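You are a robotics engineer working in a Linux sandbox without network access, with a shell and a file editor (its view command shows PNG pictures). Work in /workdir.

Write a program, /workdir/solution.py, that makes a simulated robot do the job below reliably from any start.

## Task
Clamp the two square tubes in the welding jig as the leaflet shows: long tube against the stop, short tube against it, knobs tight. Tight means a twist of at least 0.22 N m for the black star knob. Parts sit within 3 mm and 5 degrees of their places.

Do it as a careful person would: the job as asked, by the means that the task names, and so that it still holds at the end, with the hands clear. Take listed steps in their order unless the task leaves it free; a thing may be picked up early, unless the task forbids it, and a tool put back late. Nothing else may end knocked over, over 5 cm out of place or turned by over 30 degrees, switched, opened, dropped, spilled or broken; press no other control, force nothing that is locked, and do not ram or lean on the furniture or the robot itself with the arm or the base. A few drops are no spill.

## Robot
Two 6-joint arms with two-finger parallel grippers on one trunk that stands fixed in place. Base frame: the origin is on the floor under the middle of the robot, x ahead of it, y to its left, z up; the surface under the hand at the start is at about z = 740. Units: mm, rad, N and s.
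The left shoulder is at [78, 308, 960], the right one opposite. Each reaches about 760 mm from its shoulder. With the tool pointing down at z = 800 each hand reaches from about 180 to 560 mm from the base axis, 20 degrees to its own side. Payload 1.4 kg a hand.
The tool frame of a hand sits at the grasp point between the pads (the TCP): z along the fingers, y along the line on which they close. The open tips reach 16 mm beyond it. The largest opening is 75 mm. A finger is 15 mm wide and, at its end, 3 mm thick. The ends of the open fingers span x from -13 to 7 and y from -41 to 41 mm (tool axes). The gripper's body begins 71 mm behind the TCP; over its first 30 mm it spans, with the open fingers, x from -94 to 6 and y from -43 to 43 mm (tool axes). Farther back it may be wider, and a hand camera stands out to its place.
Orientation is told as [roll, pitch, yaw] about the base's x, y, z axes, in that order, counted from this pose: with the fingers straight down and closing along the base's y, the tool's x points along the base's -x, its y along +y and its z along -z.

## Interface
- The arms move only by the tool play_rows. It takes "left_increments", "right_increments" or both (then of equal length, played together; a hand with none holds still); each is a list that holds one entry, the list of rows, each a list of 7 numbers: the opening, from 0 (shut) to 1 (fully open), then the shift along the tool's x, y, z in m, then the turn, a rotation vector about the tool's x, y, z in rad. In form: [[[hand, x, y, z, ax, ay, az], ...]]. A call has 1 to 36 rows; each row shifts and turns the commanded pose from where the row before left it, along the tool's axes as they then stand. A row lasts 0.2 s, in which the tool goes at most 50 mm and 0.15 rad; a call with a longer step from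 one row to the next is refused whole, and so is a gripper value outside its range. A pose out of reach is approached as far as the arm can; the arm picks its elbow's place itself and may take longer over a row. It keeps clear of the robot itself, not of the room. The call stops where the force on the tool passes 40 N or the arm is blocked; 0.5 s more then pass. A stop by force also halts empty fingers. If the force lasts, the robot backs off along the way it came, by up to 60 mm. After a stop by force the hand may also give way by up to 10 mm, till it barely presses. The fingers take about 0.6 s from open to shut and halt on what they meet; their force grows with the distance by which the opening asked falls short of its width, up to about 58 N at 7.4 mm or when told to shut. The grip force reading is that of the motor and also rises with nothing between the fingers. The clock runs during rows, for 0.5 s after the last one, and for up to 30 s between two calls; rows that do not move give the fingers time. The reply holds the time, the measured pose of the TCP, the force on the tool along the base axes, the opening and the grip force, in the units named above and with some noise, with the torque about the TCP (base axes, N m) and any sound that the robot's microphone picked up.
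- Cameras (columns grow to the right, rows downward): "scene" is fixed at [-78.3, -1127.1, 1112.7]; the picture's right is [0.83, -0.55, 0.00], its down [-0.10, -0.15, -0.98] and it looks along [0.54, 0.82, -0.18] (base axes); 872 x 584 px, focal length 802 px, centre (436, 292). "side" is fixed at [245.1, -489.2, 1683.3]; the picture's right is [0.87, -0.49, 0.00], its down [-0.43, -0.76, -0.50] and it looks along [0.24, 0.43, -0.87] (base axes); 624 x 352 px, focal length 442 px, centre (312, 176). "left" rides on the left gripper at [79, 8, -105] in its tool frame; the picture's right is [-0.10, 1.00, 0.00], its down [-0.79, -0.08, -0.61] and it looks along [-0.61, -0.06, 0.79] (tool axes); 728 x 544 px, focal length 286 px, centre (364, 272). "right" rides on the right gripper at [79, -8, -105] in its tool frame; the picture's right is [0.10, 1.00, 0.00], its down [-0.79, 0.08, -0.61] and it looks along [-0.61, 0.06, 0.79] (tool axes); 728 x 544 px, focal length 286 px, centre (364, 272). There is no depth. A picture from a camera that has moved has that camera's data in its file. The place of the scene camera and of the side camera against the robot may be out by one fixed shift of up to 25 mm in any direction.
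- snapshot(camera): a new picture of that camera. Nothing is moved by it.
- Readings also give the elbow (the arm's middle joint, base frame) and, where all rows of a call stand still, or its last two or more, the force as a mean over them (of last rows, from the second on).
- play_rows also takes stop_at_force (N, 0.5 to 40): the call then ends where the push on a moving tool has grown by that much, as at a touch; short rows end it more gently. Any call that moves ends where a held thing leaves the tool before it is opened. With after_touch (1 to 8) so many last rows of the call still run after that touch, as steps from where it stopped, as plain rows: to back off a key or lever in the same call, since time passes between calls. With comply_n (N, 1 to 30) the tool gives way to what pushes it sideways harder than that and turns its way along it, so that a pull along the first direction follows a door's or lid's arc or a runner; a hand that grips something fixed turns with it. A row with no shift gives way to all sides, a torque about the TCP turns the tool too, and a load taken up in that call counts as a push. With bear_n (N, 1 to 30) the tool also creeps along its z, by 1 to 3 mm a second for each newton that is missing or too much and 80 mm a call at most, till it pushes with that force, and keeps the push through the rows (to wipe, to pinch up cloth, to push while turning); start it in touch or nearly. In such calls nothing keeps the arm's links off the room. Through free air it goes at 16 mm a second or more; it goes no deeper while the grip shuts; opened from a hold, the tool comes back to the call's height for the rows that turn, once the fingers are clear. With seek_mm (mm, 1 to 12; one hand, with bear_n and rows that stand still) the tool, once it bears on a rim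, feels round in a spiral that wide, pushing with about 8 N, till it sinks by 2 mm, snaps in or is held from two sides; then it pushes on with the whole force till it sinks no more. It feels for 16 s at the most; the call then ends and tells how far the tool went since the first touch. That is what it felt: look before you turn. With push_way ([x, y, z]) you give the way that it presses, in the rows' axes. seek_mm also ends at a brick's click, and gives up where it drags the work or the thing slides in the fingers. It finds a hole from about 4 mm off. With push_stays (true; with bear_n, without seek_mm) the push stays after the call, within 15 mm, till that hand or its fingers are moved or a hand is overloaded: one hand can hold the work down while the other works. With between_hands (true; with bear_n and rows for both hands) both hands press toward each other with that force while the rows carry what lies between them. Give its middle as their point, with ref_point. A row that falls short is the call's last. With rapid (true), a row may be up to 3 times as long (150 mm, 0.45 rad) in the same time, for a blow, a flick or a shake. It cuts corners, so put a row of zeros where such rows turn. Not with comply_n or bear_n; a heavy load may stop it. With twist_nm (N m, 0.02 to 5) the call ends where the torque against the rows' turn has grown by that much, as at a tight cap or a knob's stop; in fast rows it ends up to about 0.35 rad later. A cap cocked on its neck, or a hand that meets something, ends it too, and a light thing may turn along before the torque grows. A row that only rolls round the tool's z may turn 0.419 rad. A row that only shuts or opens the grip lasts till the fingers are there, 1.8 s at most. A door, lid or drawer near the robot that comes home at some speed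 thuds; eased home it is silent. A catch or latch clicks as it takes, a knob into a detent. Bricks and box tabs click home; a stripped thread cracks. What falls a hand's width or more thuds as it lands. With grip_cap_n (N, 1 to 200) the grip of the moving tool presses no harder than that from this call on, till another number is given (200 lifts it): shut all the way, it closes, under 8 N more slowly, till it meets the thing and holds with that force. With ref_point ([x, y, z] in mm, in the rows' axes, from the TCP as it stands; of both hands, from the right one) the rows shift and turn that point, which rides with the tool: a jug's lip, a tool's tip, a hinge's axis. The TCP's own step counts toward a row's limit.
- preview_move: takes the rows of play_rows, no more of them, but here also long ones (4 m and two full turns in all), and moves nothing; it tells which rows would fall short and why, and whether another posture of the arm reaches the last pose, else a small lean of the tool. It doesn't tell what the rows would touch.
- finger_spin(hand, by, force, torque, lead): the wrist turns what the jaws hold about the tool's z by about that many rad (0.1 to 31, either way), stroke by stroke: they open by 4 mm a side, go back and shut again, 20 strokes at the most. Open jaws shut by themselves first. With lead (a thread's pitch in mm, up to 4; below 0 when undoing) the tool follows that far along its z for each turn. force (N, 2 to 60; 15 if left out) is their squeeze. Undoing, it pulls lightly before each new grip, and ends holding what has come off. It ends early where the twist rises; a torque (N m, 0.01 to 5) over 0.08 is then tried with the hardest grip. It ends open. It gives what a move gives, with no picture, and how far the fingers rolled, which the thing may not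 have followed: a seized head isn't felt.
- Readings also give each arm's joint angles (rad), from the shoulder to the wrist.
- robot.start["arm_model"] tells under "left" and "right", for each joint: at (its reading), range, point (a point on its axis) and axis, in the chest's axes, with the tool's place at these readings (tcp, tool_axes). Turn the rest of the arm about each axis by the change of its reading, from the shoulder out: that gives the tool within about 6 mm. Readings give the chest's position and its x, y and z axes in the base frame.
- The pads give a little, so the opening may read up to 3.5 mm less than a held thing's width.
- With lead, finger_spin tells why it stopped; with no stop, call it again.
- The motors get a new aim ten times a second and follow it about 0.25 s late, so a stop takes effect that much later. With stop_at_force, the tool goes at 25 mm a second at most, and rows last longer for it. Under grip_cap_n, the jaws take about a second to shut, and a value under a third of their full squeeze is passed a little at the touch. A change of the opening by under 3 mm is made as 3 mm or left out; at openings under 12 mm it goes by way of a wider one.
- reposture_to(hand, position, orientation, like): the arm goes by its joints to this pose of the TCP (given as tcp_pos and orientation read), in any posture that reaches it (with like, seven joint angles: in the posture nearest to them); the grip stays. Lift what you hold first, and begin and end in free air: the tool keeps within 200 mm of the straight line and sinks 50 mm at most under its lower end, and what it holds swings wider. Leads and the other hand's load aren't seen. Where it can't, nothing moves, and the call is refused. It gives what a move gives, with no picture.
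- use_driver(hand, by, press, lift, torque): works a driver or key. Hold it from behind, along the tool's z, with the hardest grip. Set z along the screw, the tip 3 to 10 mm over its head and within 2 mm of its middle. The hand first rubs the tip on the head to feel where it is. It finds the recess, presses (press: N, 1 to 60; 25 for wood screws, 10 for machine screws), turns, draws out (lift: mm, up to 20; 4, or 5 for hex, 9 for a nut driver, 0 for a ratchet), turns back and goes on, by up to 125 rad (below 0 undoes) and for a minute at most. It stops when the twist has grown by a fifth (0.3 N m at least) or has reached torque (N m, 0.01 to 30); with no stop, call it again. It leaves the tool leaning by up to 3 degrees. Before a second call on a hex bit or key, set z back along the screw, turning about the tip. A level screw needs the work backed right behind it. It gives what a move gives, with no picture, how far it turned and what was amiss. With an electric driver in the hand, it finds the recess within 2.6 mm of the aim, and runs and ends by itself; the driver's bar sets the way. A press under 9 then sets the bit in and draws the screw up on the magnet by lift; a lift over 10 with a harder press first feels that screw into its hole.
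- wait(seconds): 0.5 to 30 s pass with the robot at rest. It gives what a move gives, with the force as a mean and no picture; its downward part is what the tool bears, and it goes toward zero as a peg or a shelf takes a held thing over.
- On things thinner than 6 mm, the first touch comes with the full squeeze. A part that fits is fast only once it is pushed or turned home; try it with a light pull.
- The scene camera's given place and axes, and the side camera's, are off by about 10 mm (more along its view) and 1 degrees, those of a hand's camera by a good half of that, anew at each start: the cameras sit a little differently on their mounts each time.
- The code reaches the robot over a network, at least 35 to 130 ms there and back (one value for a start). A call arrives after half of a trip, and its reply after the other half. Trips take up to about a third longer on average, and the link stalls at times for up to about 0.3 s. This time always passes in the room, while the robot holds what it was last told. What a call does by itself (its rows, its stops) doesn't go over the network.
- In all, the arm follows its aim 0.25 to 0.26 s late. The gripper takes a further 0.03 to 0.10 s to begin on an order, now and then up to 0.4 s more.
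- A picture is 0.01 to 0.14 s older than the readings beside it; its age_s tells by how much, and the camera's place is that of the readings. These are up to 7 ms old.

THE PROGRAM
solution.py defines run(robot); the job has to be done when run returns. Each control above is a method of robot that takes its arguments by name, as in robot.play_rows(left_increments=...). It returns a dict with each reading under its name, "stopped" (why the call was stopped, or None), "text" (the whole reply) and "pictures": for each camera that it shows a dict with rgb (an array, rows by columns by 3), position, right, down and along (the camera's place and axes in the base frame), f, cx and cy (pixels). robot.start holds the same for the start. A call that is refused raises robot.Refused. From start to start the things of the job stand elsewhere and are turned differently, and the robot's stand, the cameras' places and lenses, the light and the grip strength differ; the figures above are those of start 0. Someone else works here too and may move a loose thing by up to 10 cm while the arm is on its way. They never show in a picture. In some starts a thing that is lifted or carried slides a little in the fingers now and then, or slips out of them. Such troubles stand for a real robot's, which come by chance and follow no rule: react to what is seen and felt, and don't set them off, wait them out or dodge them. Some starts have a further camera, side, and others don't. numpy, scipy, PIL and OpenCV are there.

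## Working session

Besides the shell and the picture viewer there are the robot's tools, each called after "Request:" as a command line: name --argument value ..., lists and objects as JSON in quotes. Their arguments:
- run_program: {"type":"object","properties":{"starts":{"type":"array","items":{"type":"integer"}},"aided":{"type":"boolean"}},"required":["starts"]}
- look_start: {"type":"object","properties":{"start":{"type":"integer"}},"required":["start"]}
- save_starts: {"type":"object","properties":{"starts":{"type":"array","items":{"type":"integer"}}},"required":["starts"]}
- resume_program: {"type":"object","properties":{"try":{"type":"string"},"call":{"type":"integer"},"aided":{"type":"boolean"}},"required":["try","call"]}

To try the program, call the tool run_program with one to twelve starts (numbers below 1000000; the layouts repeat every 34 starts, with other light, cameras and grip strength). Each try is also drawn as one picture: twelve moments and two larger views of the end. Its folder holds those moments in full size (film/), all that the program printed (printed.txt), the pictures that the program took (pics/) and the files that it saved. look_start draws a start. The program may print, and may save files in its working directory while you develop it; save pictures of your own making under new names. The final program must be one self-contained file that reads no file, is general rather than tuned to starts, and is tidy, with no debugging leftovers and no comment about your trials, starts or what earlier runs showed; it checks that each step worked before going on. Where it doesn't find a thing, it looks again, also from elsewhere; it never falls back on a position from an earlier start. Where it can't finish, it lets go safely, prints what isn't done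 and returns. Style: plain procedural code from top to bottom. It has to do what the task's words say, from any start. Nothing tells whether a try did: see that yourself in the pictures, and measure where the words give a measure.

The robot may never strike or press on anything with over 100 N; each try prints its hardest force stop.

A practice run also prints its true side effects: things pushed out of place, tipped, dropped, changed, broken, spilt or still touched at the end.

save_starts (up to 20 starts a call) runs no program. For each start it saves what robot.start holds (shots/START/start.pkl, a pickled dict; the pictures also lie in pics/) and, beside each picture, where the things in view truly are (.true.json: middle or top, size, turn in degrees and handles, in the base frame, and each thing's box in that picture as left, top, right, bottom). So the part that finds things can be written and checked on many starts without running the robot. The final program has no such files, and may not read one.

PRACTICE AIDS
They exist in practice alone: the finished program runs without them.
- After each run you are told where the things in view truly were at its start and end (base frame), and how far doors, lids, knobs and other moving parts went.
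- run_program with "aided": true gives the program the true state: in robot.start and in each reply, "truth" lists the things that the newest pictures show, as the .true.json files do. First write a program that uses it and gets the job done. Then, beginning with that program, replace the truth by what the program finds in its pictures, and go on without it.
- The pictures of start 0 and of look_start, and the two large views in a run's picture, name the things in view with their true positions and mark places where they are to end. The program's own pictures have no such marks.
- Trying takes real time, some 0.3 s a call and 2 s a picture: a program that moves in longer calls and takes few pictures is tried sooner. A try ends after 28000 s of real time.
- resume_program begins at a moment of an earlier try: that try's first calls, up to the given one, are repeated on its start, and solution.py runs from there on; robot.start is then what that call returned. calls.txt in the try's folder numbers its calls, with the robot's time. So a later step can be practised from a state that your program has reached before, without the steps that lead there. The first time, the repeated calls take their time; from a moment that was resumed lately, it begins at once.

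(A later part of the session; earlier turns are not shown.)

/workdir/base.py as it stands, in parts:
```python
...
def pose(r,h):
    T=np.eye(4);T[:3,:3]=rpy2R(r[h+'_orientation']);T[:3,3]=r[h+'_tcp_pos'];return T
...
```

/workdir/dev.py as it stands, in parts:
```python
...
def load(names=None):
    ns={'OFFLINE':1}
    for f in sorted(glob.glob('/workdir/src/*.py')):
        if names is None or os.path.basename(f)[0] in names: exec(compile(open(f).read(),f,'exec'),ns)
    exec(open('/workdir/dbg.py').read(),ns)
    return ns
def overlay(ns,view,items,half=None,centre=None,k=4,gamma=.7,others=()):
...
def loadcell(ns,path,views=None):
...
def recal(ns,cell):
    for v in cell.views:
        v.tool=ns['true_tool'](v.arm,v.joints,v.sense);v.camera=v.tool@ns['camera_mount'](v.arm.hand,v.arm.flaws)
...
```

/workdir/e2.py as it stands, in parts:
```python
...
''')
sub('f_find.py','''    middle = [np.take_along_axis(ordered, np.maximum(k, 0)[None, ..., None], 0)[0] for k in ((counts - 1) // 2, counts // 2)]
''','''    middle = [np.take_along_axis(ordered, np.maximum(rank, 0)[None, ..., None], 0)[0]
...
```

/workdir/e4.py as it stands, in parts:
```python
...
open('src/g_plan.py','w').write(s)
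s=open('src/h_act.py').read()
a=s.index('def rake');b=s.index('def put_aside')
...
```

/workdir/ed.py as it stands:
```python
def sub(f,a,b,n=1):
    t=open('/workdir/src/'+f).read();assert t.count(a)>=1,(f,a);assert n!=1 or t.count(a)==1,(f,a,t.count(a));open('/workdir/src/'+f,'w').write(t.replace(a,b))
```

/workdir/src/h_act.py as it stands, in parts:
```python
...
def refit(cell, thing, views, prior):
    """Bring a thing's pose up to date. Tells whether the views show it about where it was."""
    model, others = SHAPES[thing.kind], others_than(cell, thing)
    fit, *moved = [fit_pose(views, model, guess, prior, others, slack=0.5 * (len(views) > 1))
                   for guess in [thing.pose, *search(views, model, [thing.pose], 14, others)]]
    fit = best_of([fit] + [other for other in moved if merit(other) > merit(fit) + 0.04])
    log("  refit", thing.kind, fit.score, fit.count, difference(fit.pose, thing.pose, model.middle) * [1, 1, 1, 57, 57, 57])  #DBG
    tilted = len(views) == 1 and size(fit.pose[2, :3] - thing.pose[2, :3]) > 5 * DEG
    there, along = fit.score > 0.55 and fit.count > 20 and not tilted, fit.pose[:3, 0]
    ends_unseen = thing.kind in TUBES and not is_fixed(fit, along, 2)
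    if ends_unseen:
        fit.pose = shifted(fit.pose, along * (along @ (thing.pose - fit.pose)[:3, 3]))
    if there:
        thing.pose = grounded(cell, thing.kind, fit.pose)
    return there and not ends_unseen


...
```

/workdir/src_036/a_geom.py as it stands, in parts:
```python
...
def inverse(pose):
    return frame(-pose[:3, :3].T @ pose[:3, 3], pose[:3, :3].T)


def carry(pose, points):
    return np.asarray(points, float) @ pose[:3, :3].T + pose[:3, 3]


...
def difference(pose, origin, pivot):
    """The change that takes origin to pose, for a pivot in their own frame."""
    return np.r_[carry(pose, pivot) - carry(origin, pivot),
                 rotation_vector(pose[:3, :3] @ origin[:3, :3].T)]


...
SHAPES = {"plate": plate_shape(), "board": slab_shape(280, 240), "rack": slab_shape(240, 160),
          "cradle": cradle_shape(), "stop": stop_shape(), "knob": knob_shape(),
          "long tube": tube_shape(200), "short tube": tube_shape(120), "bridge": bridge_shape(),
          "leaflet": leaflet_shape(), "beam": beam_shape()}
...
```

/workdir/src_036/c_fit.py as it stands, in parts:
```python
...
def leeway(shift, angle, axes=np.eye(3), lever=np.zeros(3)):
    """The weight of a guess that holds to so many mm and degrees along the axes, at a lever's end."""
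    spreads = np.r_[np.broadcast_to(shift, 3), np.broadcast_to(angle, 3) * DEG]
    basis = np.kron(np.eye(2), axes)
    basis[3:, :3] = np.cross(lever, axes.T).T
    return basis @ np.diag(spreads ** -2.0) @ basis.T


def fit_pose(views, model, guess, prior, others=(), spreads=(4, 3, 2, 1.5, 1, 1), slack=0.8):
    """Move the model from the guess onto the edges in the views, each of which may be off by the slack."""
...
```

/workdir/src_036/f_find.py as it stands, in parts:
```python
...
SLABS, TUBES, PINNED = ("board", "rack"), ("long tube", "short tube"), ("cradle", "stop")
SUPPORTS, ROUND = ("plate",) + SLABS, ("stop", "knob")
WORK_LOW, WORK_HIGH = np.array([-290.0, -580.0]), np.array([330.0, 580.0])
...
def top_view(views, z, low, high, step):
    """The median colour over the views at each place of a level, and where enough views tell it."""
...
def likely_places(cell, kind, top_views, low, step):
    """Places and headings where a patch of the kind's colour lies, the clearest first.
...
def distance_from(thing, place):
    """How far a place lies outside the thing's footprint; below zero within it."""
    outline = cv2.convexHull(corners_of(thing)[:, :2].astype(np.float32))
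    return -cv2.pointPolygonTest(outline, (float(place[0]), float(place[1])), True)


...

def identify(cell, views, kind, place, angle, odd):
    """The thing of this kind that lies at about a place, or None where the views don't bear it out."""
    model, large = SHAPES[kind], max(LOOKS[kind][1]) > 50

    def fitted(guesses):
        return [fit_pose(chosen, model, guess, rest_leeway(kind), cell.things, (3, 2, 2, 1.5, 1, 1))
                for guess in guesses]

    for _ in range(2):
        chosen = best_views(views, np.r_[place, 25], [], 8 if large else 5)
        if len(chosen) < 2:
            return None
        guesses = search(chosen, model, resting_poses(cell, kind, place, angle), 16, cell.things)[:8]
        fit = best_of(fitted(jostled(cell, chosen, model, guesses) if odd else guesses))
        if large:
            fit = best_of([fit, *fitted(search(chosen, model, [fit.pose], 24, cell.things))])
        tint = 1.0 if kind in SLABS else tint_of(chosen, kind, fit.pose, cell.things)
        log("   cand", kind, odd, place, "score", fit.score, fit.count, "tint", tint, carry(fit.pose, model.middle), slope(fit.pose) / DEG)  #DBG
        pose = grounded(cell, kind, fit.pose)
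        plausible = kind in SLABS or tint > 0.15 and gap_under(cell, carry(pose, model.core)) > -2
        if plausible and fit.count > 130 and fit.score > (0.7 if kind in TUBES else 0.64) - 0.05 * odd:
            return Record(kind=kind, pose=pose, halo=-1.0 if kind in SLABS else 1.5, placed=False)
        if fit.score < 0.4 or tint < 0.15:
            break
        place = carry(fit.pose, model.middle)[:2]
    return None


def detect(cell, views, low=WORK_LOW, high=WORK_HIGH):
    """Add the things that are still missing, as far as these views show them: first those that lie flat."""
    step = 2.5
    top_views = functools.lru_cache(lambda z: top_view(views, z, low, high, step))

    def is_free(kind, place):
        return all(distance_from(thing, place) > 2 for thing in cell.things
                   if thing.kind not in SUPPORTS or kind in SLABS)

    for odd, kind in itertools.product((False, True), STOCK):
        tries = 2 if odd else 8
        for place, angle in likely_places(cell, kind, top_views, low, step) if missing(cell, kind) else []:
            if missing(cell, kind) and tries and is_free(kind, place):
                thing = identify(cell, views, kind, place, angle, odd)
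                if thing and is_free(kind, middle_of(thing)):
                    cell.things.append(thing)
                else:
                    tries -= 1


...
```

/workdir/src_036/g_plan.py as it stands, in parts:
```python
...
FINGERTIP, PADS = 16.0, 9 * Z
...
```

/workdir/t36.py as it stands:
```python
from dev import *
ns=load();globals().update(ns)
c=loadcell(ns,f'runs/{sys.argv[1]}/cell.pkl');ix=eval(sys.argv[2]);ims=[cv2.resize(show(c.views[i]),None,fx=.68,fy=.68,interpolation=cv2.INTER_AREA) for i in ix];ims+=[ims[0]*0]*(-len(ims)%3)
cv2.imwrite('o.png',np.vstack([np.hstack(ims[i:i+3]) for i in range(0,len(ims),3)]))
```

```bash
cd /workdir && ls runs; cat > t55.py <<'E'
from dev import *
ns=load();globals().update(ns)
from multiprocessing import Pool
def first(path):return min(glob.glob(f'{path}/state*.pkl'),key=lambda f:int(f.split('state')[-1][:-4]))
def job(path):
    c=loadcell(ns,first(path),True);recal(ns,c);vs=c.views[:51];c.views=None
    out=[];ns['log']=lambda *a:out.append(a)
    tv=functools.lru_cache(lambda z: top_view(vs, z, WORK_LOW, WORK_HIGH, 2.5))
    t0=time.time();L=likely_places(c,'knob',tv,WORK_LOW,2.5)
    L=[(p,a) for p,a in L if all(distance_from(t,p)>2 for t in c.things if t.kind not in SUPPORTS)]
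    for odd,n in ((False,24),(True,3)):
        for p,a in L[:n]:identify(c,vs,'knob',p,a,odd)
    R=sorted([(round(a[5],2),a[6],round(a[8],2),a[2],a[9].round(),round(a[10])) for a in out if a[6]>130 and a[8]>.15],key=lambda r:-r[0])
    return path,time.time()-t0,R[:3]
if __name__=='__main__':
    with Pool(2) as P:
        for r in P.imap(job,[p for a in sys.argv[1:] for p in sorted(glob.glob(f'runs/{a}_start*')) if os.path.exists(p+'/views.pkl')]):print(r[0][-3:],round(r[1]),*r[2],flush=True)
E
time OMP_NUM_THREADS=1 OPENBLAS_NUM_THREADS=1 python3 t55.py 036 031 | sed 's/array//g'
```

```text
002_start1
004_start8
005_start18
005_start3
005_start8
006_start3
007_start3
008_start3
009_start19
009_start38
009_start39
009_start40
009_start50
009_start58
009_start62
009_start66
010_start22
011_start22
012_start22
013_start22
014_start22
015_start22
016_start22
017_start22
018_start22
019_start0
019_start1
019_start2
019_start22
020_start0
020_start1
020_start24
020_start28
020_start3
020_start30
020_start4
020_start5
021_start30
022_start0
023_start0
024_start0
025_start10
025_start11
025_start12
025_start13
025_start14
025_start15
025_start16
025_start17
025_start6
025_start7
025_start8
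025_start9
026_start10
026_start12
026_start14
026_start16
026_start18
026_start19
026_start20
026_start21
026_start23
026_start7
027_start23
028_start16
028_start21
028_start25
028_start26
028_start27
028_start29
028_start31
028_start32
028_start33
028_start64
029_start33
030_start32
031_start100
031_start101
031_start102
031_start103
031_start104
031_start105
031_start106
031_start107
031_start108
031_start109
032_start102
033_start102
034_start102
035_start108
036_start110
036_start111
036_start112
036_start113
036_start114
036_start115
036_start116
036_start117
036_start118
036_start119
110 20 (0.28, 554, 0.26, False, ([ 45., -50.,  16.]), 90) (0.28, 390, 0.48, False, ([-166., -383.,  -13.]), 90) (0.27, 622, 0.35, False, ([-47.,   4.,  16.]), 92)
111 38 (0.59, 540, 0.71, True, ([ 231., -102.,  -14.]), 41) (0.54, 620, 0.73, False, ([ 227., -100.,  -10.]), 55) (0.53, 649, 0.66, False, ([ 226., -100.,  -11.]), 56)
112 31 (0.36, 491, 0.24, False, ([101., 267., -11.]), 65) (0.32, 552, 0.33, False, ([50., 54., 15.]), 69) (0.32, 547, 0.19, False, ([ -6., 333., -13.]), 1)
113 34 (0.39, 557, 0.17, False, ([ 231., -166.,  -12.]), 63) (0.39, 315, 0.61, True, ([ -72., -118.,   -6.]), 91) (0.33, 291, 0.98, False, ([   2., -258.,    7.]), 92)
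114 43 (0.42, 257, 0.64, False, ([  70., -146.,  -11.]), 88) (0.35, 360, 0.19, False, ([  44., -146.,  -12.]), 67) (0.31, 478, 1.86, False, ([-23., 287.,   8.]), 91)
115 33 (0.46, 361, 0.37, False, ([ 44., 344., -13.]), 66) (0.46, 362, 0.37, False, ([ 44., 344., -13.]), 66) (0.43, 444, 1.21, False, ([-22., 301.,   8.]), 86)
116 37 (0.56, 597, 0.52, False, ([-236., -366.,   -9.]), 90) (0.56, 603, 0.53, False, ([-236., -366.,   -9.]), 89) (0.44, 537, 1.09, False, ([-140.,  191.,   -9.]), 90)
117 35 (0.37, 353, 1.01, False, ([-170., -246.,  -11.]), 78) (0.36, 403, 1.72, False, ([-16., 215.,   5.]), 64) (0.33, 370, 1.87, False, ([-19., 289.,   7.]), 87)
118 38 (0.56, 151, 1.31, True, ([-256., -491.,  -18.]), 171) (0.47, 568, 0.36, False, ([ 232., -154.,  -11.]), 62) (0.44, 684, 0.74, False, ([ 241., -157.,  -13.]), 4)
119 34 (0.43, 516, 1.07, True, ([-191.,  379.,   10.]), 31) (0.36, 479, 0.17, True, ([-275.,  595.,  -18.]), 92) (0.35, 225, 1.11, False, ([-236., -123.,  -10.]), 90)
100 44 (0.51, 258, 1.91, True, ([-168., -191.,  -31.]), 37) (0.48, 277, 1.21, True, ([-167., -191.,  -25.]), 149) (0.4, 183, 1.12, True, ([-262., -161.,  -31.]), 59)
101 43 (0.59, 558, 0.68, True, ([247., -91., -15.]), 60) (0.57, 526, 0.76, True, ([242., -97., -11.]), 55) (0.36, 618, 0.18, False, ([226., -26.,  -9.]), 93)
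102 38 (0.42, 292, 0.72, False, ([ -31., -402.,  -11.]), 8) (0.36, 388, 0.35, False, ([ 121., -236.,  -12.]), 62) (0.33, 573, 0.45, True, ([ 140., -244.,  -16.]), 32)
103 40 (0.37, 407, 1.52, False, ([-20., 287.,   7.]), 65) (0.35, 340, 0.17, False, ([-164., -414.,  -13.]), 67) (0.33, 433, 1.06, False, ([-169., -294.,  -10.]), 83)
104 37 (0.39, 277, 0.66, False, ([-167., -384.,  -10.]), 70) (0.36, 523, 1.21, False, ([-19., 216.,   8.]), 1) (0.34, 340, 0.62, False, ([-196., -237.,  -13.]), 2)
105 34 (0.44, 438, 1.83, False, ([-17., 299.,   8.]), 90) (0.43, 553, 1.48, False, ([-22., 291.,   6.]), 3) (0.35, 619, 0.8, True, ([-257.,  -43.,  -24.]), 53)
106 41 (0.44, 212, 1.41, True, ([ -83., -108.,  -11.]), 103) (0.42, 250, 1.42, False, ([ -86., -105.,  -10.]), 88) (0.37, 387, 1.12, False, ([-136.,  302.,  -11.]), 178)
107 34 (0.32, 456, 0.32, False, ([ 113., -250.,  -10.]), 85) (0.26, 590, 0.32, False, ([-55.,   0.,  16.]), 92) (0.26, 307, 0.3, False, ([103., 283., -13.]), 67)
108 42 (0.56, 433, 0.61, True, ([239., -51., -16.]), 52) (0.49, 571, 0.55, False, ([230., -51., -10.]), 62) (0.48, 478, 0.26, False, ([223., -67., -11.]), 65)
109 36 (0.36, 532, 1.66, True, ([-243., -581.,  -36.]), 78) (0.35, 488, 0.64, False, ([-165., -205.,  -11.]), 65) (0.31, 670, 1.6, False, ([-249., -577.,  -14.]), 7)
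real	6m17.251s
user	12m26.861s
sys	0m1.265s
```

```bash
cd /workdir && python3 - <<'E'
from ed import sub
sub('f_find.py','''def identify(cell''','''def least_score(kind):
    """How well a fit has to suit the edges. A knob's dark star shows few of them against a dark ground."""
    return 0.7 if kind in TUBES else 0.54 if kind == "knob" else 0.64


def identify(cell''')
sub('f_find.py','''fit.score > (0.7 if kind in TUBES else 0.64) - 0.05 * odd''','''fit.score > least_score(kind) - 0.05 * odd''')
sub('f_find.py','''        return all(distance_from(thing, place) > 2 for thing in cell.things
''','''        return all(distance_from(thing, place) > (15 if thing.kind == "leaflet" else 2) for thing in cell.things
''')
sub('f_find.py','''tries = 2 if odd else 8''','''tries = 2 if odd else 20 if kind == "knob" else 8''')
sub('h_act.py','''    there, along = fit.score > 0.55 and fit.count > 20 and not tilted, fit.pose[:3, 0]
''','''    there = fit.score > min(least_score(thing.kind) - 0.07, 0.55) and fit.count > 20 and not tilted
    along = fit.pose[:3, 0]
''')
E
grep -h "refit knob" runs/03[16]*/log.txt runs/02[68]*/log.txt | awk '{print $3}' | sort -n | tr '\n' ' '; echo; cat runs/036_start117/printed.txt; grep -n "" runs/036_start117/log.txt | sed -n '/long tube left\|long tube right/,$p' | grep -v "stage \|plate " | head -90 | cut -c1-150
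```

```text
0.49 0.51 0.52 0.53 0.54 0.57 0.57 0.58 0.6 0.61 0.62 0.62 0.62 0.63 0.66 0.69 0.7 0.7 0.71 0.72 0.72 0.73 0.73 0.73 0.73 0.74 0.74 0.74 0.74 0.74 0.75 0.75 0.75 0.75 0.75 0.75 0.75 0.75 0.75 0.76 0.76 0.76 0.76 0.76 0.76 0.76 0.76 0.76 0.76 0.77 0.77 0.77 0.77 0.78 0.78 0.78 0.78 0.78 0.78 0.78 0.78 0.78 0.78 0.78 0.79 0.79 0.79 0.79 0.79 0.79 0.79 0.79 0.79 0.79 0.79 0.8 0.8 0.8 0.81 0.81 0.81 0.82 0.83 0.83 0.84 0.85 0.85 0.88 0.89 
Trying again: the long tube doesn't go into its place
Trying again: the long tube doesn't go into its place
220:long tube right 10.81 VIA 25 no 0 tilt [-29.9   -8.17] [  86.37 -298.53    4.9 ] 1.24
221:  refit long tube 0.78 206 [2.81 0.98 0.43 2.45 0.77 0.22]
222:  at grip [-0.6   0.44  1.13 -0.    0.09  0.13] [ 0.9  0.1 -0.6] slant 8.0
223:  closed [-0.62  0.5   3.89  0.02 -0.16  0.24] 24.8 [ 1.7  0.3 -1.6] 54.0
224:  in hand None 0.79 151 [-0.83 -0.53  3.91  0.48  2.04 -0.08] width 24.8
230:long tube left 3.46 direct 25 no 0 tilt [18. -0.] [-161.49  -50.87  -13.5 ] 179.99
231:  refit long tube 0.83 150 [ 1.21 -0.51 -0.54 -0.35  0.53  0.06]
232:  at grip [ 0.   -0.56  0.54 -0.01 -0.17  0.23] [0.1 0.2 0.1] slant 0.0
233:  closed [-0.4  -0.57  0.51  0.04 -0.2  -0.11] 24.8 [-0.8  0.1  0.4] 54.2
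234:  in hand None 0.89 96 [-0.23 -0.14  0.69  0.77 -4.93 -0.71] width 24.8
236:  seen at inf [-8.65  3.17 27.15  6.26  1.27  1.56]
237:    over [0. 0. 0.] [-1.98  0.17 20.16  0.31  0.53  0.27]
240:  in hand None 0.87 99 [ 0.14  0.13 -0.19  0.08 -0.54 -0.31] width 24.8
242:  seen at 13.43 [-2.77 -1.54 14.07  0.38  0.94  0.61]
243:  in hand 35.69 0.88 98 [ 0.62  0.18 -1.15  0.22 -0.71 -0.01] width 24.8
244:  touch off [-3.11 -1.6  15.35  1.07  0.73  0.8 ]
245:    over [1.25 0.64 0.  ] [-2.22 -0.77 23.71  0.09  0.48 -0.1 ]
247:  in hand None 0.9 100 [ 0.06  0.08 -0.06  0.05 -0.28 -0.08] width 24.8
249:  seen at 16.2 [-4.05 -1.57 16.21  0.25  1.21  0.08]
250:  in hand 35.83 0.89 100 [-0.27 -0.03  0.49 -0.15  0.3  -0.05] width 24.8
251:  touch off [-3.95 -1.54 15.66 -0.05  1.38  0.02]
252:    over [2.83 1.26 0.  ] [ 3.26 -1.72 24.89 -0.23 -1.25 -0.  ]
254:  in hand None 0.85 98 [-0.06 -0.13  0.04  0.14 -0.34  0.05] width 24.8
256:  seen at 23.87 [ 5.83 -0.3  33.4   0.46 -1.62 -0.45]
257:    over [2.83 1.26 0.  ] [ 1.2  -1.18 24.22 -0.08 -0.89 -0.03]
259:  in hand None 0.85 98 [-0.08 -0.03  0.17  0.04 -0.33  0.05] width 24.8
261:  seen at 23.91 [ 3.52 -0.1  30.85 -0.   -0.56 -0.24]
262:    over [2.83 1.26 0.  ] [ 1.   -0.96 23.66 -0.07 -0.52 -0.06]
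264:  in hand None 0.86 98 [-0.02  0.01  0.04 -0.02  0.06 -0.01] width 24.8
266:  seen at 22.86 [ 1.41 -0.51 32.05 -0.11  0.21 -0.24]
267:    over [2.83 1.26 0.  ] [ 0.28 -0.35 24.06 -0.    0.11 -0.01]
269:  in hand None 0.88 63 [-0.03  0.01  0.09  0.01 -0.28 -0.05] width 24.8
271:  seen at 23.46 [ 5.46 -0.45 33.57  0.12 -0.63  0.07]
272:    over [2.83 1.26 0.  ] [ 0.35 -1.15 23.71  0.03 -0.21 -0.13]
274:  in hand None 0.86 100 [-0.04 -0.03  0.08 -0.02 -0.28  0.01] width 24.8
276:  seen at 24.43 [ 2.35 -0.7  30.45 -0.07 -0.29 -0.15]
277:    over [2.83 1.26 0.  ] [ 0.92  0.41 24.73  0.01 -0.47  0.03]
279:  in hand None 0.89 65 [ 0.01 -0.01 -0.01 -0.02 -0.15  0.02] width 24.8
281:  seen at 23.01 [ 3.99 -0.73 26.71  0.07  0.12  0.18]
282:    over [2.83 1.26 0.  ] [ 2.15 -1.05 23.69 -0.02 -0.62  0.2 ]
284:  in hand None 0.86 100 [-0.05 -0.03  0.1   0.05 -0.28  0.03] width 24.8
286:  seen at 23.58 [ 2.76 -0.66 28.88  0.15 -0.41 -0.35]
287:    over [2.83 1.26 0.  ] [ 1.32 -0.22 23.52  0.06 -0.28  0.05]
289:  in hand None 0.87 99 [ 0.03  0.   -0.02 -0.07 -1.08 -0.07] width 24.8
291:  seen at 22.12 [ 2.9   0.05 29.78  0.75 -0.35  0.04]
292:    over [2.83 1.26 0.  ] [ 1.47 -0.28 24.46  0.17 -0.5  -0.02]
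294:  in hand None 0.85 65 [-0.06  0.01  0.12 -0.01 -0.63  0.  ] width 24.8
296:  seen at 23.05 [ 5.94 -0.16 29.16  0.55 -0.87  0.18]
297:    over [2.83 1.26 0.  ] [ 1.23 -1.1  23.77  0.08 -0.24 -0.14]
299:  in hand None 0.83 67 [-0.09 -0.    0.08 -0.01 -0.77 -0.02] width 24.8
301:  seen at 23.88 [ 4.79  1.11 31.49 -0.38 -0.29  0.56]
302:    over [2.83 1.26 0.  ] [ 0.71  0.71 23.39 -0.03 -0.14  0.07]
304:  in hand None 0.84 67 [ 0.09 -0.02  0.2  -0.05 -0.5   0.  ] width 24.8
306:  seen at 22.18 [ 0.82  1.15 28.98  0.35 -0.35 -0.07]
307:    over [2.83 1.26 0.  ] [ 1.37  1.4  23.38  0.23 -0.37 -0.16]
309:  in hand None 0.83 69 [ 0.05 -0.02  0.15 -0.03 -0.23 -0.02] width 24.8
311:  seen at 22.83 [ 3.94  0.45 26.9   0.37  0.31  0.89]
312:    over [2.83 1.26 0.  ] [ 0.08 -1.38 23.73 -0.1  -0.39  0.1 ]
314:  in hand None 0.82 106 [-0.02 -0.03  0.01  0.11  0.07  0.11] width 24.8
316:  seen at 22.49 [-0.96 -0.14 29.03 -0.29 -0.6  -0.35]
317:    over [2.83 1.26 0.  ] [ 1.17  0.51 23.54 -0.1  -0.2   0.1 ]
319:  in hand None 0.85 100 [ 0.   -0.01  0.01 -0.01 -0.59 -0.01] width 24.8
321:  seen at 22.34 [ 4.3  -0.89 28.94  0.57 -0.32  0.49]
322:    over [2.83 1.26 0.  ] [ 1.51 -1.77 23.28  0.01 -0.55 -0.18]
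324:  in hand None 0.86 102 [-0.07 -0.03  0.11 -0.   -0.37  0.03] width 24.8
326:  seen at 23.26 [ 4.72 -0.67 28.92  0.02 -0.7  -0.25]
327:    over [2.83 1.26 0.  ] [ 1.71 -0.19 22.97  0.13 -0.55 -0.01]
329:  in hand None 0.86 102 [-0.01  0.05 -0.01  0.02 -0.04  0.  ] width 24.8
331:  seen at 22.6 [ 0.1   1.3  24.55 -0.1  -0.02 -0.24]
332:    over [2.83 1.26 0.  ] [ 0.55  1.06 22.82  0.15 -0.01  0.06]
334:  in hand None 0.85 103 [ 0.04 -0.01  0.12 -0.01 -0.09 -0.01] width 24.8
336:  seen at 22.22 [ 4.88 -0.6  29.16  0.16  0.34  0.63]
337:    over [2.83 1.26 0.  ] [ 0.21 -0.59 22.93  0.07 -0.32 -0.18]
339:SETBACK the long tube doesn't go into its place
340:  in hand None 0.93 64 [ 0.05  0.09  0.21 -0.06  2.68  0.63] width 24.8
346:  in place 0.86 139 [-0.   -0.29  0.4  -0.25 -0.16 -0.22] 7.91
348:  in place 0.86 143 [-0.1  -0.21 -0.24  0.21 -0.09  1.49] 6.84
350:  in place 0.88 178 [-0.09 -0.33  0.2  -0.22 -0.16  0.02] 7.1
352:  in place 0.91 125 [ 0.25  0.15  0.08 -0.28  0.23 -8.95] 8.95
355:  in place 0.84 402 [ 0.48  0.24 -0.13 -0.17  0.17 -8.89] 25.07
358:  in place 0.85 689 [ 0.51  0.25 -0.18 -0.19  0.2  -8.85] 39.62
359:== checkpoint 487 step t 804.4 596.1 views 153 MB 487 cpu 244.58
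360:cradle left 1.89 direct 22 no 1 tilt [-23.81  -0.2 ] [50.51 50.25 -0.18] 0.28
361:  refit cradle 0.93 142 [-0.6   0.1  -0.09 -0.22 -0.12 -0.67]
362:  at grip [ 0.25 -0.44 -0.15 -0.17 -0.16 -0.05] [0.3 0.1 0.3] slant 0.0
363:  closed [ 0.03 -1.17 -0.1   0.06  0.02  0.04] 21.6 [ 0.1 -0.5  0.7] 53.9
364:  in hand None 0.87 97 [-0.22  0.15  0.38 -0.52  0.46 -1.48] width 21.6
366:  seen at inf [-5.07  1.95 25.06 -0.05  1.12  1.81]
367:    over [0. 0. 0.] [ 0.7   0.52 23.31 -0.15 -0.1  -0.09]
369:  in hand None 0.81 98 [ 0.59  0.09 -0.67 -0.28  0.31 -0.37] width 21.6
```

```bash
cd /workdir && grep -n "" runs/036_start117/log.txt | sed -n '225,256p' | cut -c1-130; echo ...; grep -n "" runs/036_start117/log.txt | sed -n '370,$p' | grep -v "plate \|in hand\|over \|  stage" | sed -n '1,75p' | cut -c1-130; grep -n checkpoint runs/036_start117/log.txt | cut -c1-80
```

```text
225:    stage -3.0 [ 0.27 -2.68  0.7  -0.55 -0.11 -0.11] [ 0.1  1.2 -2.6]
226:    stage 2.0 [ 0.99 -2.15 -0.05 -0.4  -0.2  -0.05] [-1.4 -0.5 -0.8]
227:    stage 7.0 [ 2.11 -0.39 -1.7   0.   -0.49 -0.1 ] [-1.2 -0.4  1.1]
228:    stage 12.0 [ 1.44 -0.12 -2.22 -0.   -0.5  -0.09] [-0.3 -1.2  2.6]
229:== checkpoint 338 stage t 564.2 590.9 views 123 MB 487 cpu 229.26
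230:long tube left 3.46 direct 25 no 0 tilt [18. -0.] [-161.49  -50.87  -13.5 ] 179.99
231:  refit long tube 0.83 150 [ 1.21 -0.51 -0.54 -0.35  0.53  0.06]
232:  at grip [ 0.   -0.56  0.54 -0.01 -0.17  0.23] [0.1 0.2 0.1] slant 0.0
233:  closed [-0.4  -0.57  0.51  0.04 -0.2  -0.11] 24.8 [-0.8  0.1  0.4] 54.2
234:  in hand None 0.89 96 [-0.23 -0.14  0.69  0.77 -4.93 -0.71] width 24.8
235:  plate 0.94 194 [ 1.29 -0.53 -0.03 -0.12 -0.13 -0.08]
236:  seen at inf [-8.65  3.17 27.15  6.26  1.27  1.56]
237:    over [0. 0. 0.] [-1.98  0.17 20.16  0.31  0.53  0.27]
238:    stage -9.0 [-2.61 -0.97 14.03 -0.07  0.93  0.25] [-0.7 -0.3  1.3]
239:    stage -4.8 [-2.57 -1.78 13.43 -0.12  0.82  0.18] [ 1.2 -0.7  0.2]
240:  in hand None 0.87 99 [ 0.14  0.13 -0.19  0.08 -0.54 -0.31] width 24.8
241:  plate 0.93 200 [ 0.93 -1.15 -0.52 -0.14 -0.17 -0.12]
242:  seen at 13.43 [-2.77 -1.54 14.07  0.38  0.94  0.61]
243:  in hand 35.69 0.88 98 [ 0.62  0.18 -1.15  0.22 -0.71 -0.01] width 24.8
244:  touch off [-3.11 -1.6  15.35  1.07  0.73  0.8 ]
245:    over [1.25 0.64 0.  ] [-2.22 -0.77 23.71  0.09  0.48 -0.1 ]
246:    stage -9.0 [-4.04 -1.49 16.2   0.01  1.22  0.02] [-1.7 -0.9 -0.1]
247:  in hand None 0.9 100 [ 0.06  0.08 -0.06  0.05 -0.28 -0.08] width 24.8
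248:  plate 0.94 204 [ 1.45 -1.23 -0.37 -0.14 -0.16 -0.09]
249:  seen at 16.2 [-4.05 -1.57 16.21  0.25  1.21  0.08]
250:  in hand 35.83 0.89 100 [-0.27 -0.03  0.49 -0.15  0.3  -0.05] width 24.8
251:  touch off [-3.95 -1.54 15.66 -0.05  1.38  0.02]
252:    over [2.83 1.26 0.  ] [ 3.26 -1.72 24.89 -0.23 -1.25 -0.  ]
253:    stage -9.0 [ 3.39 -1.04 23.87  0.15 -1.4  -0.2 ] [-1.3 -0.1 -0.1]
254:  in hand None 0.85 98 [-0.06 -0.13  0.04  0.14 -0.34  0.05] width 24.8
255:  plate 0.95 218 [ 1.67 -0.02 -0.62 -0.05 -0.1   0.02]
256:  seen at 23.87 [ 5.83 -0.3  33.4   0.46 -1.62 -0.45]
...
371:  seen at 14.85 [-0.26 -0.87 15.48  0.25  0.29  0.61]
373:  touch off [-0.95 -0.56 15.75  0.74  0.45  0.89]
378:  seen at 16.16 [ 6.79 -2.12 16.5  -0.34 -1.64 -0.24]
380:  touch off [ 7.61 -2.31 15.99 -0.46 -1.6  -0.22]
387:  seated after 3 0.03
389:  in place 0.87 159 [ 0.14 -0.17  0.1  -0.38  0.19  1.05] 9.05
390:== checkpoint 517 step t 846.2 596.1 views 158 MB 487 cpu 246.64
391:long tube left 3.16 direct 25 no 0 tilt [18. -0.] [-120.92   55.43  -13.5 ] 180.0
392:  refit long tube 0.87 140 [  3.57 -14.89  -0.27   0.12  -0.44  -0.59]
393:  at grip [ 1.33  0.8   0.78 -0.17 -0.17  0.16] [ 0.6 -0.1  0.3] slant 0.0
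394:  closed [ 1.62  0.71  0.69 -0.19 -0.28  0.13] 24.8 [0.9 0.5 0.8] 54.2
397:  seen at inf [-7.19  2.55 27.88  6.05  1.05  1.15]
402:  seen at 19.38 [ 1.35 -0.91 19.97  1.43 -0.41  0.65]
404:  touch off [ 1.76 -0.79 15.64  1.42 -0.49  0.84]
409:  seen at 17.44 [ 0.71 -0.69 17.56  0.44 -0.79 -0.16]
411:  touch off [ 1.04 -0.72 15.73 -0.87 -0.71 -0.37]
416:  seen at 14.56 [ 1.18  0.28 15.15  0.26 -0.26  0.18]
418:  touch off [ 1.16  0.33 15.54  0.62 -0.28  0.22]
423:  seen at 16.44 [-0.2  -1.23 16.72  0.01 -0.65 -0.  ]
425:  touch off [-0.05 -1.27 15.69 -0.76 -0.54 -0.12]
431:  seen at 13.69 [-0.48 -0.2  14.64  0.42 -0.56  0.18]
433:  touch off [-0.28 -0.44 15.75 -1.81 -0.25 -0.41]
439:  seen at 13.18 [ 0.83  0.78 13.63 -0.03 -0.04  0.2 ]
441:  touch off [ 0.64  0.9  15.47  1.46 -0.12  0.34]
447:  seen at 11.87 [-2.38 -0.81 12.33 -0.23  0.21  0.16]
449:  touch off [-3.07 -0.83 15.23  1.48 -0.07  0.52]
454:  seen at 23.47 [-0.14  0.71 30.15  0.18 -0.71  0.22]
459:  seen at 22.75 [ 1.73  0.37 27.82  0.67 -0.35  0.34]
464:  seen at 23.26 [-1.83 -0.73 31.25 -0.27  0.11 -0.08]
469:  seen at 23.49 [ 2.06 -0.28 26.71  0.31 -0.27  0.34]
474:  seen at 22.52 [ 1.03  0.9  26.41  0.48  0.05  0.46]
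479:  seen at 16.39 [-3.68 -0.43 16.18 -0.06  0.39  0.08]
481:  touch off [-3.61 -0.41 15.62 -0.52  0.45  0.01]
486:  seen at 21.94 [ 1.56  0.55 29.38  0.61 -0.2   0.45]
491:  seen at 23.01 [ 1.02  1.83 29.52  0.24 -0.49  0.16]
496:  seen at 23.17 [ 1.52 -1.34 28.    0.37 -0.36  0.02]
501:  seen at 23.46 [ 2.02  0.42 26.66  0.07  0.1   0.37]
506:  seen at 23.4 [-0.95  0.61 31.52  0.31 -0.44 -0.22]
511:  seen at 23.42 [ 2.68 -0.96 27.85  0.33 -0.44 -0.05]
514:SETBACK the long tube doesn't go into its place
519:== checkpoint 652 stage t 1045.9 596.1 views 180 MB 487 cpu 258.82
521:  in place 0.86 191 [ 0.02 -0.24  0.46 -0.03 -0.18 -0.17] 8.52
523:  in place 0.87 143 [ 0.03 -0.09 -0.39  0.14 -0.11  1.15] 7.68
525:  in place 0.91 161 [-0.03 -0.37 -0.25 -0.05  0.13  0.16] 6.64
527:  in place 0.88 138 [ 0.16  0.29  0.11  0.47  0.2  -3.25] 9.57
528:long tube left 3.78 direct 25 no 1 tilt [12. -0.] [-129.14   31.16  -13.5 ] 180.0
529:  refit long tube 0.95 200 [ 4.13  2.11 -0.43  0.35  0.   -0.3 ]
530:  at grip [-0.99 -0.01  1.15 -0.    0.01 -0.03] [-0.2 -0.6  0.2] slant 0.0
531:  closed [-0.09 -0.3   1.06  0.01  0.01 -0.15] 24.8 [-0.1 -0.2  1.3] 53.4
534:  seen at inf [-5.08  4.28 27.92  5.97  0.83  1.69]
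539:  seen at 18.56 [ 0.8  -0.06 19.04  0.6  -0.53  0.29]
541:  touch off [ 1.12  0.07 15.42  1.54 -0.49  0.73]
546:  seen at 18.01 [ 0.55 -1.02 20.05 -2.88 -0.19 -0.63]
548:  touch off [ 1.25 -0.65 15.85 -1.37 -0.05 -0.36]
553:  seated after 3 7.37
554:shove left 2.54 [ 0.64  0.   -0.77] [0. 1. 0.]
555:  shoved [-0.    4.72  1.   -1.21 -0.21 -1.17] [ 1.2 -2.8 -0.9]
557:  in place 0.88 149 [0.21 1.1  0.14 0.94 0.76 2.14] 7.47
558:== checkpoint 694 step t 1111.9 596.1 views 189 MB 487 cpu 263.39
559:short tube right 5.6 direct 25 no 4 tilt [-42.17  -0.5 ] [  17.62 -299.46    4.75] 0.53
560:  refit short tube 0.79 156 [-0.07  2.44 -0.29 -0.11  0.55 -0.11]
561:  at grip [ 1.22  0.12  0.98  0.3  -0.21  0.01] [ 0.2 -1.4 -0.1] slant 0.0
562:  closed [ 0.89 -0.11  1.11  0.01 -0.14 -0.01] 24.8 [ 1.6  0.5 -0.1] 53.8
565:  seen at inf [-3.12 -6.52 21.23 -2.89  1.84  0.84]
571:  seen at 12.22 [ 5.56  2.66 13.8   0.62 -0.79  0.05]
573:  touch off [ 5.55  2.65 15.41  0.47 -2.32 -0.  ]
578:  seen at 15.43 [-1.5  -0.4  13.51  0.06  1.45  0.13]
580:  touch off [-1.69 -0.43 15.44 -0.09 -0.28 -0.02]
585:  seated after 3 8.57
586:shove right 2.51 [ 0.06  0.65 -0.75] [-0.99 -0.06 -0.13]
587:  shoved [-0.38 -0.47  1.61 -0.74  2.83  0.65] [-5.2 -2.5  2.2]
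589:  in place 0.84 114 [ 1.27  0.06 -0.2   1.35 -1.11 -3.62] 7.33
592:  in place 0.77 377 [ 1.46  0.11 -0.38  1.12  0.24 -0.15] 15.28
593:== checkpoint 738 step t 1120.4 1192.4 views 196 MB 487 cpu 270.94
594:bridge left 2.45 direct 22.0 no 1 tilt [-40.44   0.96] [ -52.49 -337.93   -7.31] 1.05
127:== checkpoint 214 ready t 278.8 361.8 views 105 MB 487 cpu 216.17
144:== checkpoint 235 step t 425.7 396.9 views 108 MB 487 cpu 218.01
161:== checkpoint 255 step t 454.8 396.9 views 111 MB 487 cpu 219.44
185:== checkpoint 281 step t 493.7 396.9 views 115 MB 487 cpu 221.13
202:== checkpoint 302 step t 527.5 396.9 views 118 MB 487 cpu 222.53
219:== checkpoint 322 step t 557.2 396.9 views 121 MB 487 cpu 224.25
229:== checkpoint 338 stage t 564.2 590.9 views 123 MB 487 cpu 229.26
344:== checkpoint 475 stage t 790.6 596.1 views 145 MB 487 cpu 239.02
359:== checkpoint 487 step t 804.4 596.1 views 153 MB 487 cpu 244.58
390:== checkpoint 517 step t 846.2 596.1 views 158 MB 487 cpu 246.64
519:== checkpoint 652 stage t 1045.9 596.1 views 180 MB 487 cpu 258.82
558:== checkpoint 694 step t 1111.9 596.1 views 189 MB 487 cpu 263.39
593:== checkpoint 738 step t 1120.4 1192.4 views 196 MB 487 cpu 270.94
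618:== checkpoint 766 step t 1239.9 1198.2 views 200 MB 487 cpu 273.15
659:== checkpoint 870 step t 1527.0 1198.2 views 205 MB 487 cpu 276.3
697:== checkpoint 977 step t 1822.4 1198.2 views 209 MB 487 cpu 278.5
```

```bash
cd /workdir && python3 t36.py 036_start117 "[123,125,126,127,130,143,166,167,172]"
```

```text
(no output)
```

View /workdir/o.png

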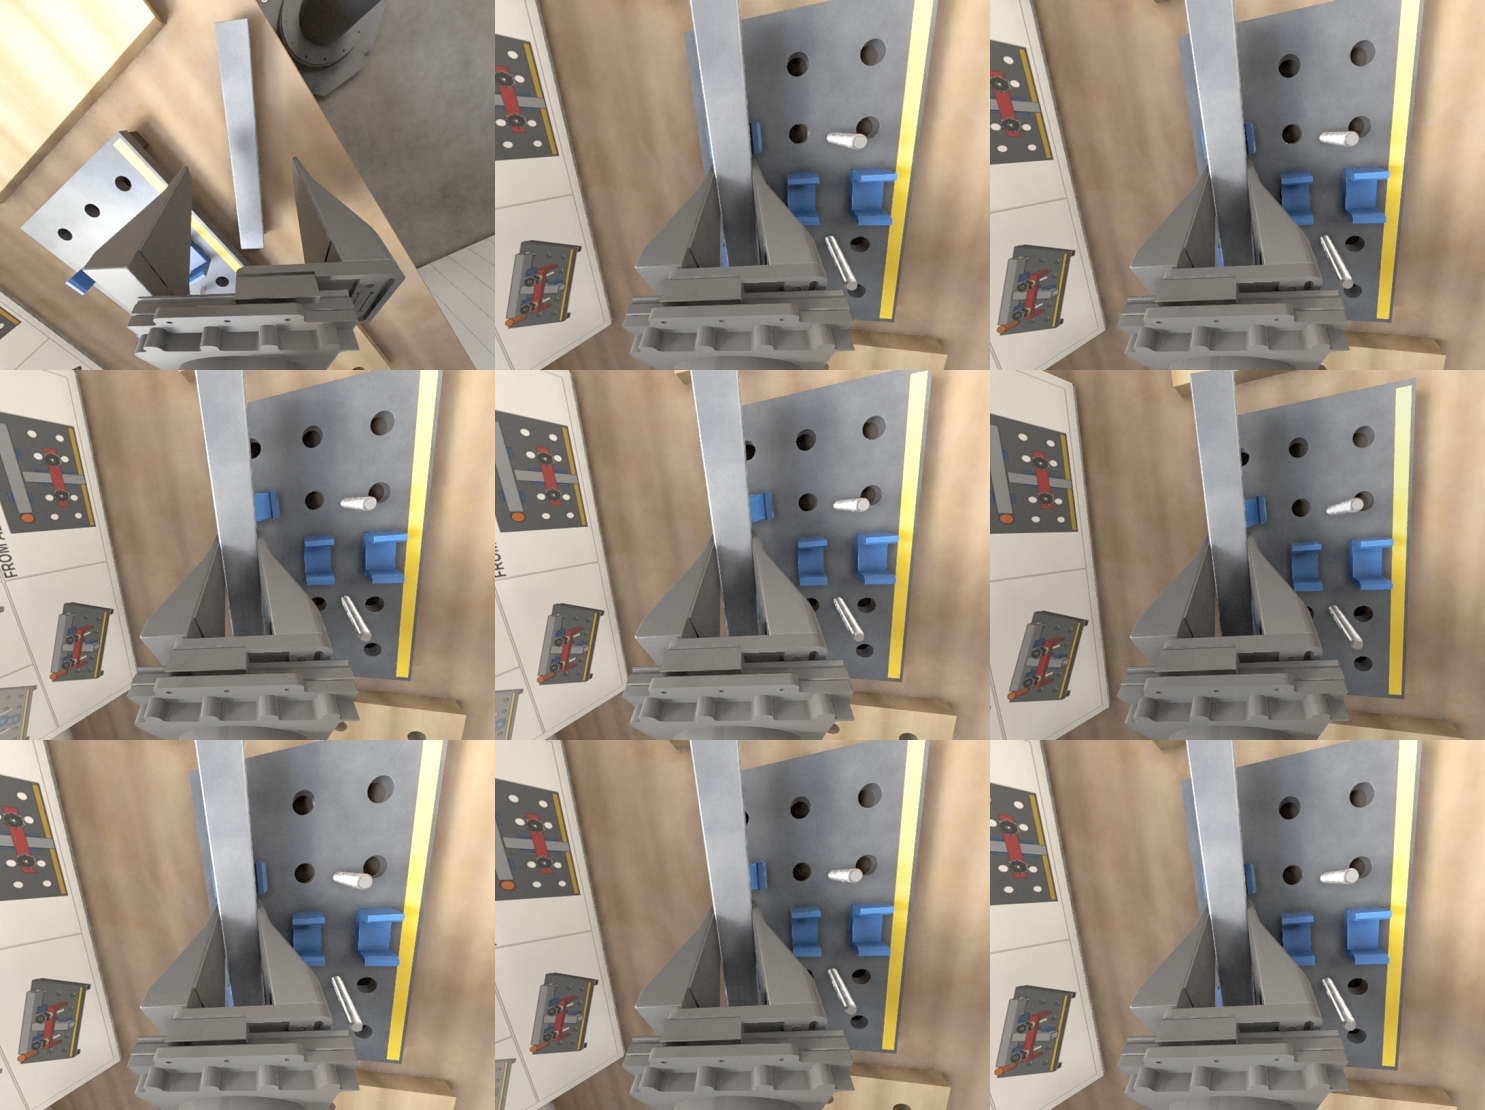

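```bash
cd /workdir && for f in runs/03[16]*/log.txt runs/028*/log.txt; do awk -v f=${f:5:12} '/^long tube.*direct/{s=1;t=$3" no"$8" "$10$11} s&&/in hand/{print f,t,$0;s=0}' $f; done | cut -c1-150; sed -n '391,398p;528,553p' runs/036_start117/log.txt | cut -c1-120
```

```text
031_start100 left no1 [-47.790.62]   in hand None 0.81 88 [ 0.16  0.11  0.53  0.7  -0.42  0.41] width 24.7
031_start101 right no3 [-20.83-12.43]   in hand None 0.85 165 [-0.22 -0.49  1.47 -0.58  0.59 -0.89] width 24.8
031_start103 right no1 [30.08-1.77]   in hand None 0.81 60 [ 1.13  0.21  0.96 -0.11  0.62  0.47] width 24.8
031_start104 left no0 [18.0.]   in hand None 0.88 72 [ 1.27  0.1   1.37 -0.01 -2.79  0.12] width 24.8
031_start105 right no1 [-24.130.6   in hand None 0.97 82 [ 0.41 -0.12  1.12 -0.01 -0.98  0.09] width 24.9
031_start106 right no3 [-44.5113.92]   in hand None 0.64 68 [-0.01 -0.02  0.17 -0.11 -0.27  0.13] width 24.8
031_start107 right no3 [-41.46-0.8   in hand None 0.76 81 [-0.97  0.03  0.79  0.27  0.34 -0.33] width 24.8
031_start108 right no3 [-34.9-2.57]   in hand None 0.84 82 [-0.65 -0.1   0.45 -0.26  0.46 -0.48] width 24.8
031_start109 right no4 [-11.69-2.32]   in hand None 0.9 139 [-0.55  0.04  0.34 -0.04  0.55 -0.23] width 24.8
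036_start111 right no3 [-17.073.13]   in hand None 0.91 171 [-0.88  0.01  1.32 -0.2  -0.17  0.07] width 25.1
036_start112 left no2 [-46.45-7.82]   in hand None 0.78 68 [-0.42 -0.02  0.93  0.12 -2.04 -0.77] width 24.9
036_start113 right no3 [-54.13-3.45]   in hand None 0.77 68 [-3.27  0.03  4.22  0.08  1.93 -0.14] width 24.8
036_start114 right no3 [-48.01-10.41]   in hand None 0.81 76 [ 4.04 -0.22  3.1  -0.5  -0.36 -1.67] width 24.8
036_start115 right no3 [-23.71-6.77]   in hand None 0.79 145 [-0.46 -0.49  1.14  0.39  3.31  0.71] width 24.8
036_start116 left no1 [-42.-0.]   in hand None 0.79 116 [-0.07  0.3   1.33  0.34 -0.95  0.18] width 24.9
036_start117 left no0 [18.-0.]   in hand None 0.89 96 [-0.23 -0.14  0.69  0.77 -4.93 -0.71] width 24.8
036_start117 left no0 [18.-0.]   in hand None 0.89 97 [ 0.04 -0.11  0.02  0.78 -4.11 -0.77] width 24.8
036_start117 left no1 [12.-0.]   in hand None 0.87 96 [ 0.06 -0.1   0.15  0.68 -4.23 -0.83] width 24.8
036_start118 right no3 [-29.921.81]   in hand None 0.82 142 [-0.29 -0.32  1.98  0.47 -0.7   0.63] width 24.9
036_start119 left no1 [-41.83-4.81]   in hand None 0.76 89 [-0.95 -0.09  0.1  -0.11 -0.11 -0.7 ] width 24.7
028_start16/ right no[-30.12 ][   in hand None 0.81 200 [-1.32 -0.1   3.    0.13 -0.13 -0.16] width 24.8
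028_start21/ right no[-35.58 [155.72   in hand None 0.92 157 [-0.71 -0.09  0.72  0.12  0.86 -0.29] width 25.0
028_start25/ right no[-18.1 [79.16   in hand None 0.78 193 [ 0.4  -0.16  1.23 -0.29  0.65  0.02] width 24.9
028_start26/ left no[-39.75 [127.29   in hand None 0.83 175 [ 0.74  0.39  0.93 -0.1   0.94 -0.06] width 24.8
028_start27/ right no[-24.03 [142.06   in hand None 0.84 188 [-1.33 -0.33  2.11 -0.09  0.39 -0.12] width 24.9
028_start29/ right no[-48.09 [82.6   in hand None 0.9 166 [-0.94  0.04  2.13  0.07  0.16  0.32] width 25.0
028_start31/ right no[-18.08 [79.35   in hand None 0.94 87 [ 1.8  -0.07  3.86  0.14 -0.29 -0.02] width 24.8
028_start32/ left no[-47.79 [143.24   in hand None 0.84 186 [-0.93  0.02 -0.09  0.17 -0.91  0.47] width 24.7
028_start33/ right no[-15.11 [105.23   in hand None 0.8 201 [-0.22 -0.1   3.68 -0.11  7.89 -0.25] width 24.9
028_start64/ right no[-10.49 [143.2   in hand None 0.85 158 [ 0.03 -0.11  1.37 -0.02  0.35 -0.02] width 24.7
long tube left 3.16 direct 25 no 0 tilt [18. -0.] [-120.92   55.43  -13.5 ] 180.0
  refit long tube 0.87 140 [  3.57 -14.89  -0.27   0.12  -0.44  -0.59]
  at grip [ 1.33  0.8   0.78 -0.17 -0.17  0.16] [ 0.6 -0.1  0.3] slant 0.0
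  closed [ 1.62  0.71  0.69 -0.19 -0.28  0.13] 24.8 [0.9 0.5 0.8] 54.2
  in hand None 0.89 97 [ 0.04 -0.11  0.02  0.78 -4.11 -0.77] width 24.8
  plate 0.93 197 [ 1.3  -0.58 -0.16 -0.12 -0.12 -0.07]
  seen at inf [-7.19  2.55 27.88  6.05  1.05  1.15]
    over [0. 0. 0.] [-1.96 -0.13 19.15  0.79  0.47 -0.23]
long tube left 3.78 direct 25 no 1 tilt [12. -0.] [-129.14   31.16  -13.5 ] 180.0
  refit long tube 0.95 200 [ 4.13  2.11 -0.43  0.35  0.   -0.3 ]
  at grip [-0.99 -0.01  1.15 -0.    0.01 -0.03] [-0.2 -0.6  0.2] slant 0.0
  closed [-0.09 -0.3   1.06  0.01  0.01 -0.15] 24.8 [-0.1 -0.2  1.3] 53.4
  in hand None 0.87 96 [ 0.06 -0.1   0.15  0.68 -4.23 -0.83] width 24.8
  plate 0.94 197 [ 1.   -0.47 -0.03 -0.16 -0.12 -0.1 ]
  seen at inf [-5.08  4.28 27.92  5.97  0.83  1.69]
    over [0. 0. 0.] [-1.31  0.5  20.76  0.62  0.22 -0.17]
    stage -9.0 [ 0.84  0.33 18.56  0.35 -0.33  0.2 ] [-1.7  0.7  1.1]
  in hand None 0.87 97 [ 0.07  0.04 -0.19  0.2  -0.29 -0.05] width 24.8
  plate 0.95 181 [ 0.96 -0.76 -0.75 -0.1  -0.11 -0.15]
  seen at 18.56 [ 0.8  -0.06 19.04  0.6  -0.53  0.29]
  in hand 35.39 0.87 101 [-0.95  0.34  3.14  0.02 -1.   -0.29] width 24.8
  touch off [ 1.12  0.07 15.42  1.54 -0.49  0.73]
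    over [-0.45 -0.03  0.  ] [ 1.05  1.   22.29  0.05 -0.23  0.04]
    stage -9.0 [ 1.2  -0.31 18.01  0.09 -0.25  0.04] [-1.9  0.   1.4]
  in hand None 0.82 99 [ 0.16 -0.27 -1.01 -0.03  3.01  0.23] width 24.8
  plate 0.94 191 [ 1.08 -0.91 -0.52 -0.11 -0.12 -0.14]
  seen at 18.01 [ 0.55 -1.02 20.05 -2.88 -0.19 -0.63]
  in hand 35.63 0.84 102 [-1.33 -0.04  3.47 -0.16 -1.53 -0.09] width 24.8
  touch off [ 1.25 -0.65 15.85 -1.37 -0.05 -0.36]
    over [-0.95  0.23  0.  ] [ 1.17  0.84 22.73  0.15 -0.41  0.  ]
    stage -9.0 [-0.83 -0.28  8.8  -0.11  0.32  0.08] [-1.1  0.2 -1.7]
    stage -4.8 [-0.79 -1.28  7.87 -0.22  0.49  0.2 ] [-1.5 -0.4 -2.1]
    stage -0.6 [-0.42 -1.28  7.37 -0.22  0.53  0.3 ] [-2.2  0.2 -0.2]
  seated after 3 7.37
```

```bash
cd /workdir && cat > t56.py <<'E'
from dev import *
ns=load();globals().update(ns)
c=loadcell(ns,'runs/036_start117/cell.pkl')
M=SHAPES['long tube'];ims=[]
for i in (124,125,130,159,160):
    v=c.views[i];g=v.held[0].pose if v.held else None
    if g is None:print(i,'none');continue
    v.held=[];tool=v.tool
    if i in(124,159):print('grip',inverse(tool)@g)
    lever=carry(tool,PADS)-carry(g,M.middle)
    for name,pr in (('usual',((1.5,.4,1.5),(1,6,1.5))),('free',((9,2,9),(3,20,3))),('nopitch',((9,2,9),(3,.01,3)))):
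        f=fit_pose([v],M,g,leeway(*pr,tool[:3,:3],lever),slack=0)
        print(i,name,round(f.score,2),f.count,difference(inverse(tool)@f.pose,inverse(tool)@g,carry(inverse(inverse(tool)@g),8*Z))*[1,1,1,57,57,57])
    if i==124:
        im=overlay(ns,v,[(M,g)],k=3)[:1100,700:1500];ims.append(im);ims.append(overlay(ns,v,[],k=3)[:1100,700:1500])
cv2.imwrite('o.png',np.hstack(ims))
E
python3 t56.py
```

```text
124 none
125 none
130 none
159 none
160 noneTraceback (most recent call last):
  File "/workdir/t56.py", line 16, in <module>
    cv2.imwrite('o.png',np.hstack(ims))
                        ~~~~~~~~~^^^^^
    return _nx.concatenate(arrs, 1, dtype=dtype, casting=casting)
           ~~~~~~~~~~~~~~~^^^^^^^^^^^^^^^^^^^^^^^^^^^^^^^^^^^^^^^
ValueError: need at least one array to concatenate
```

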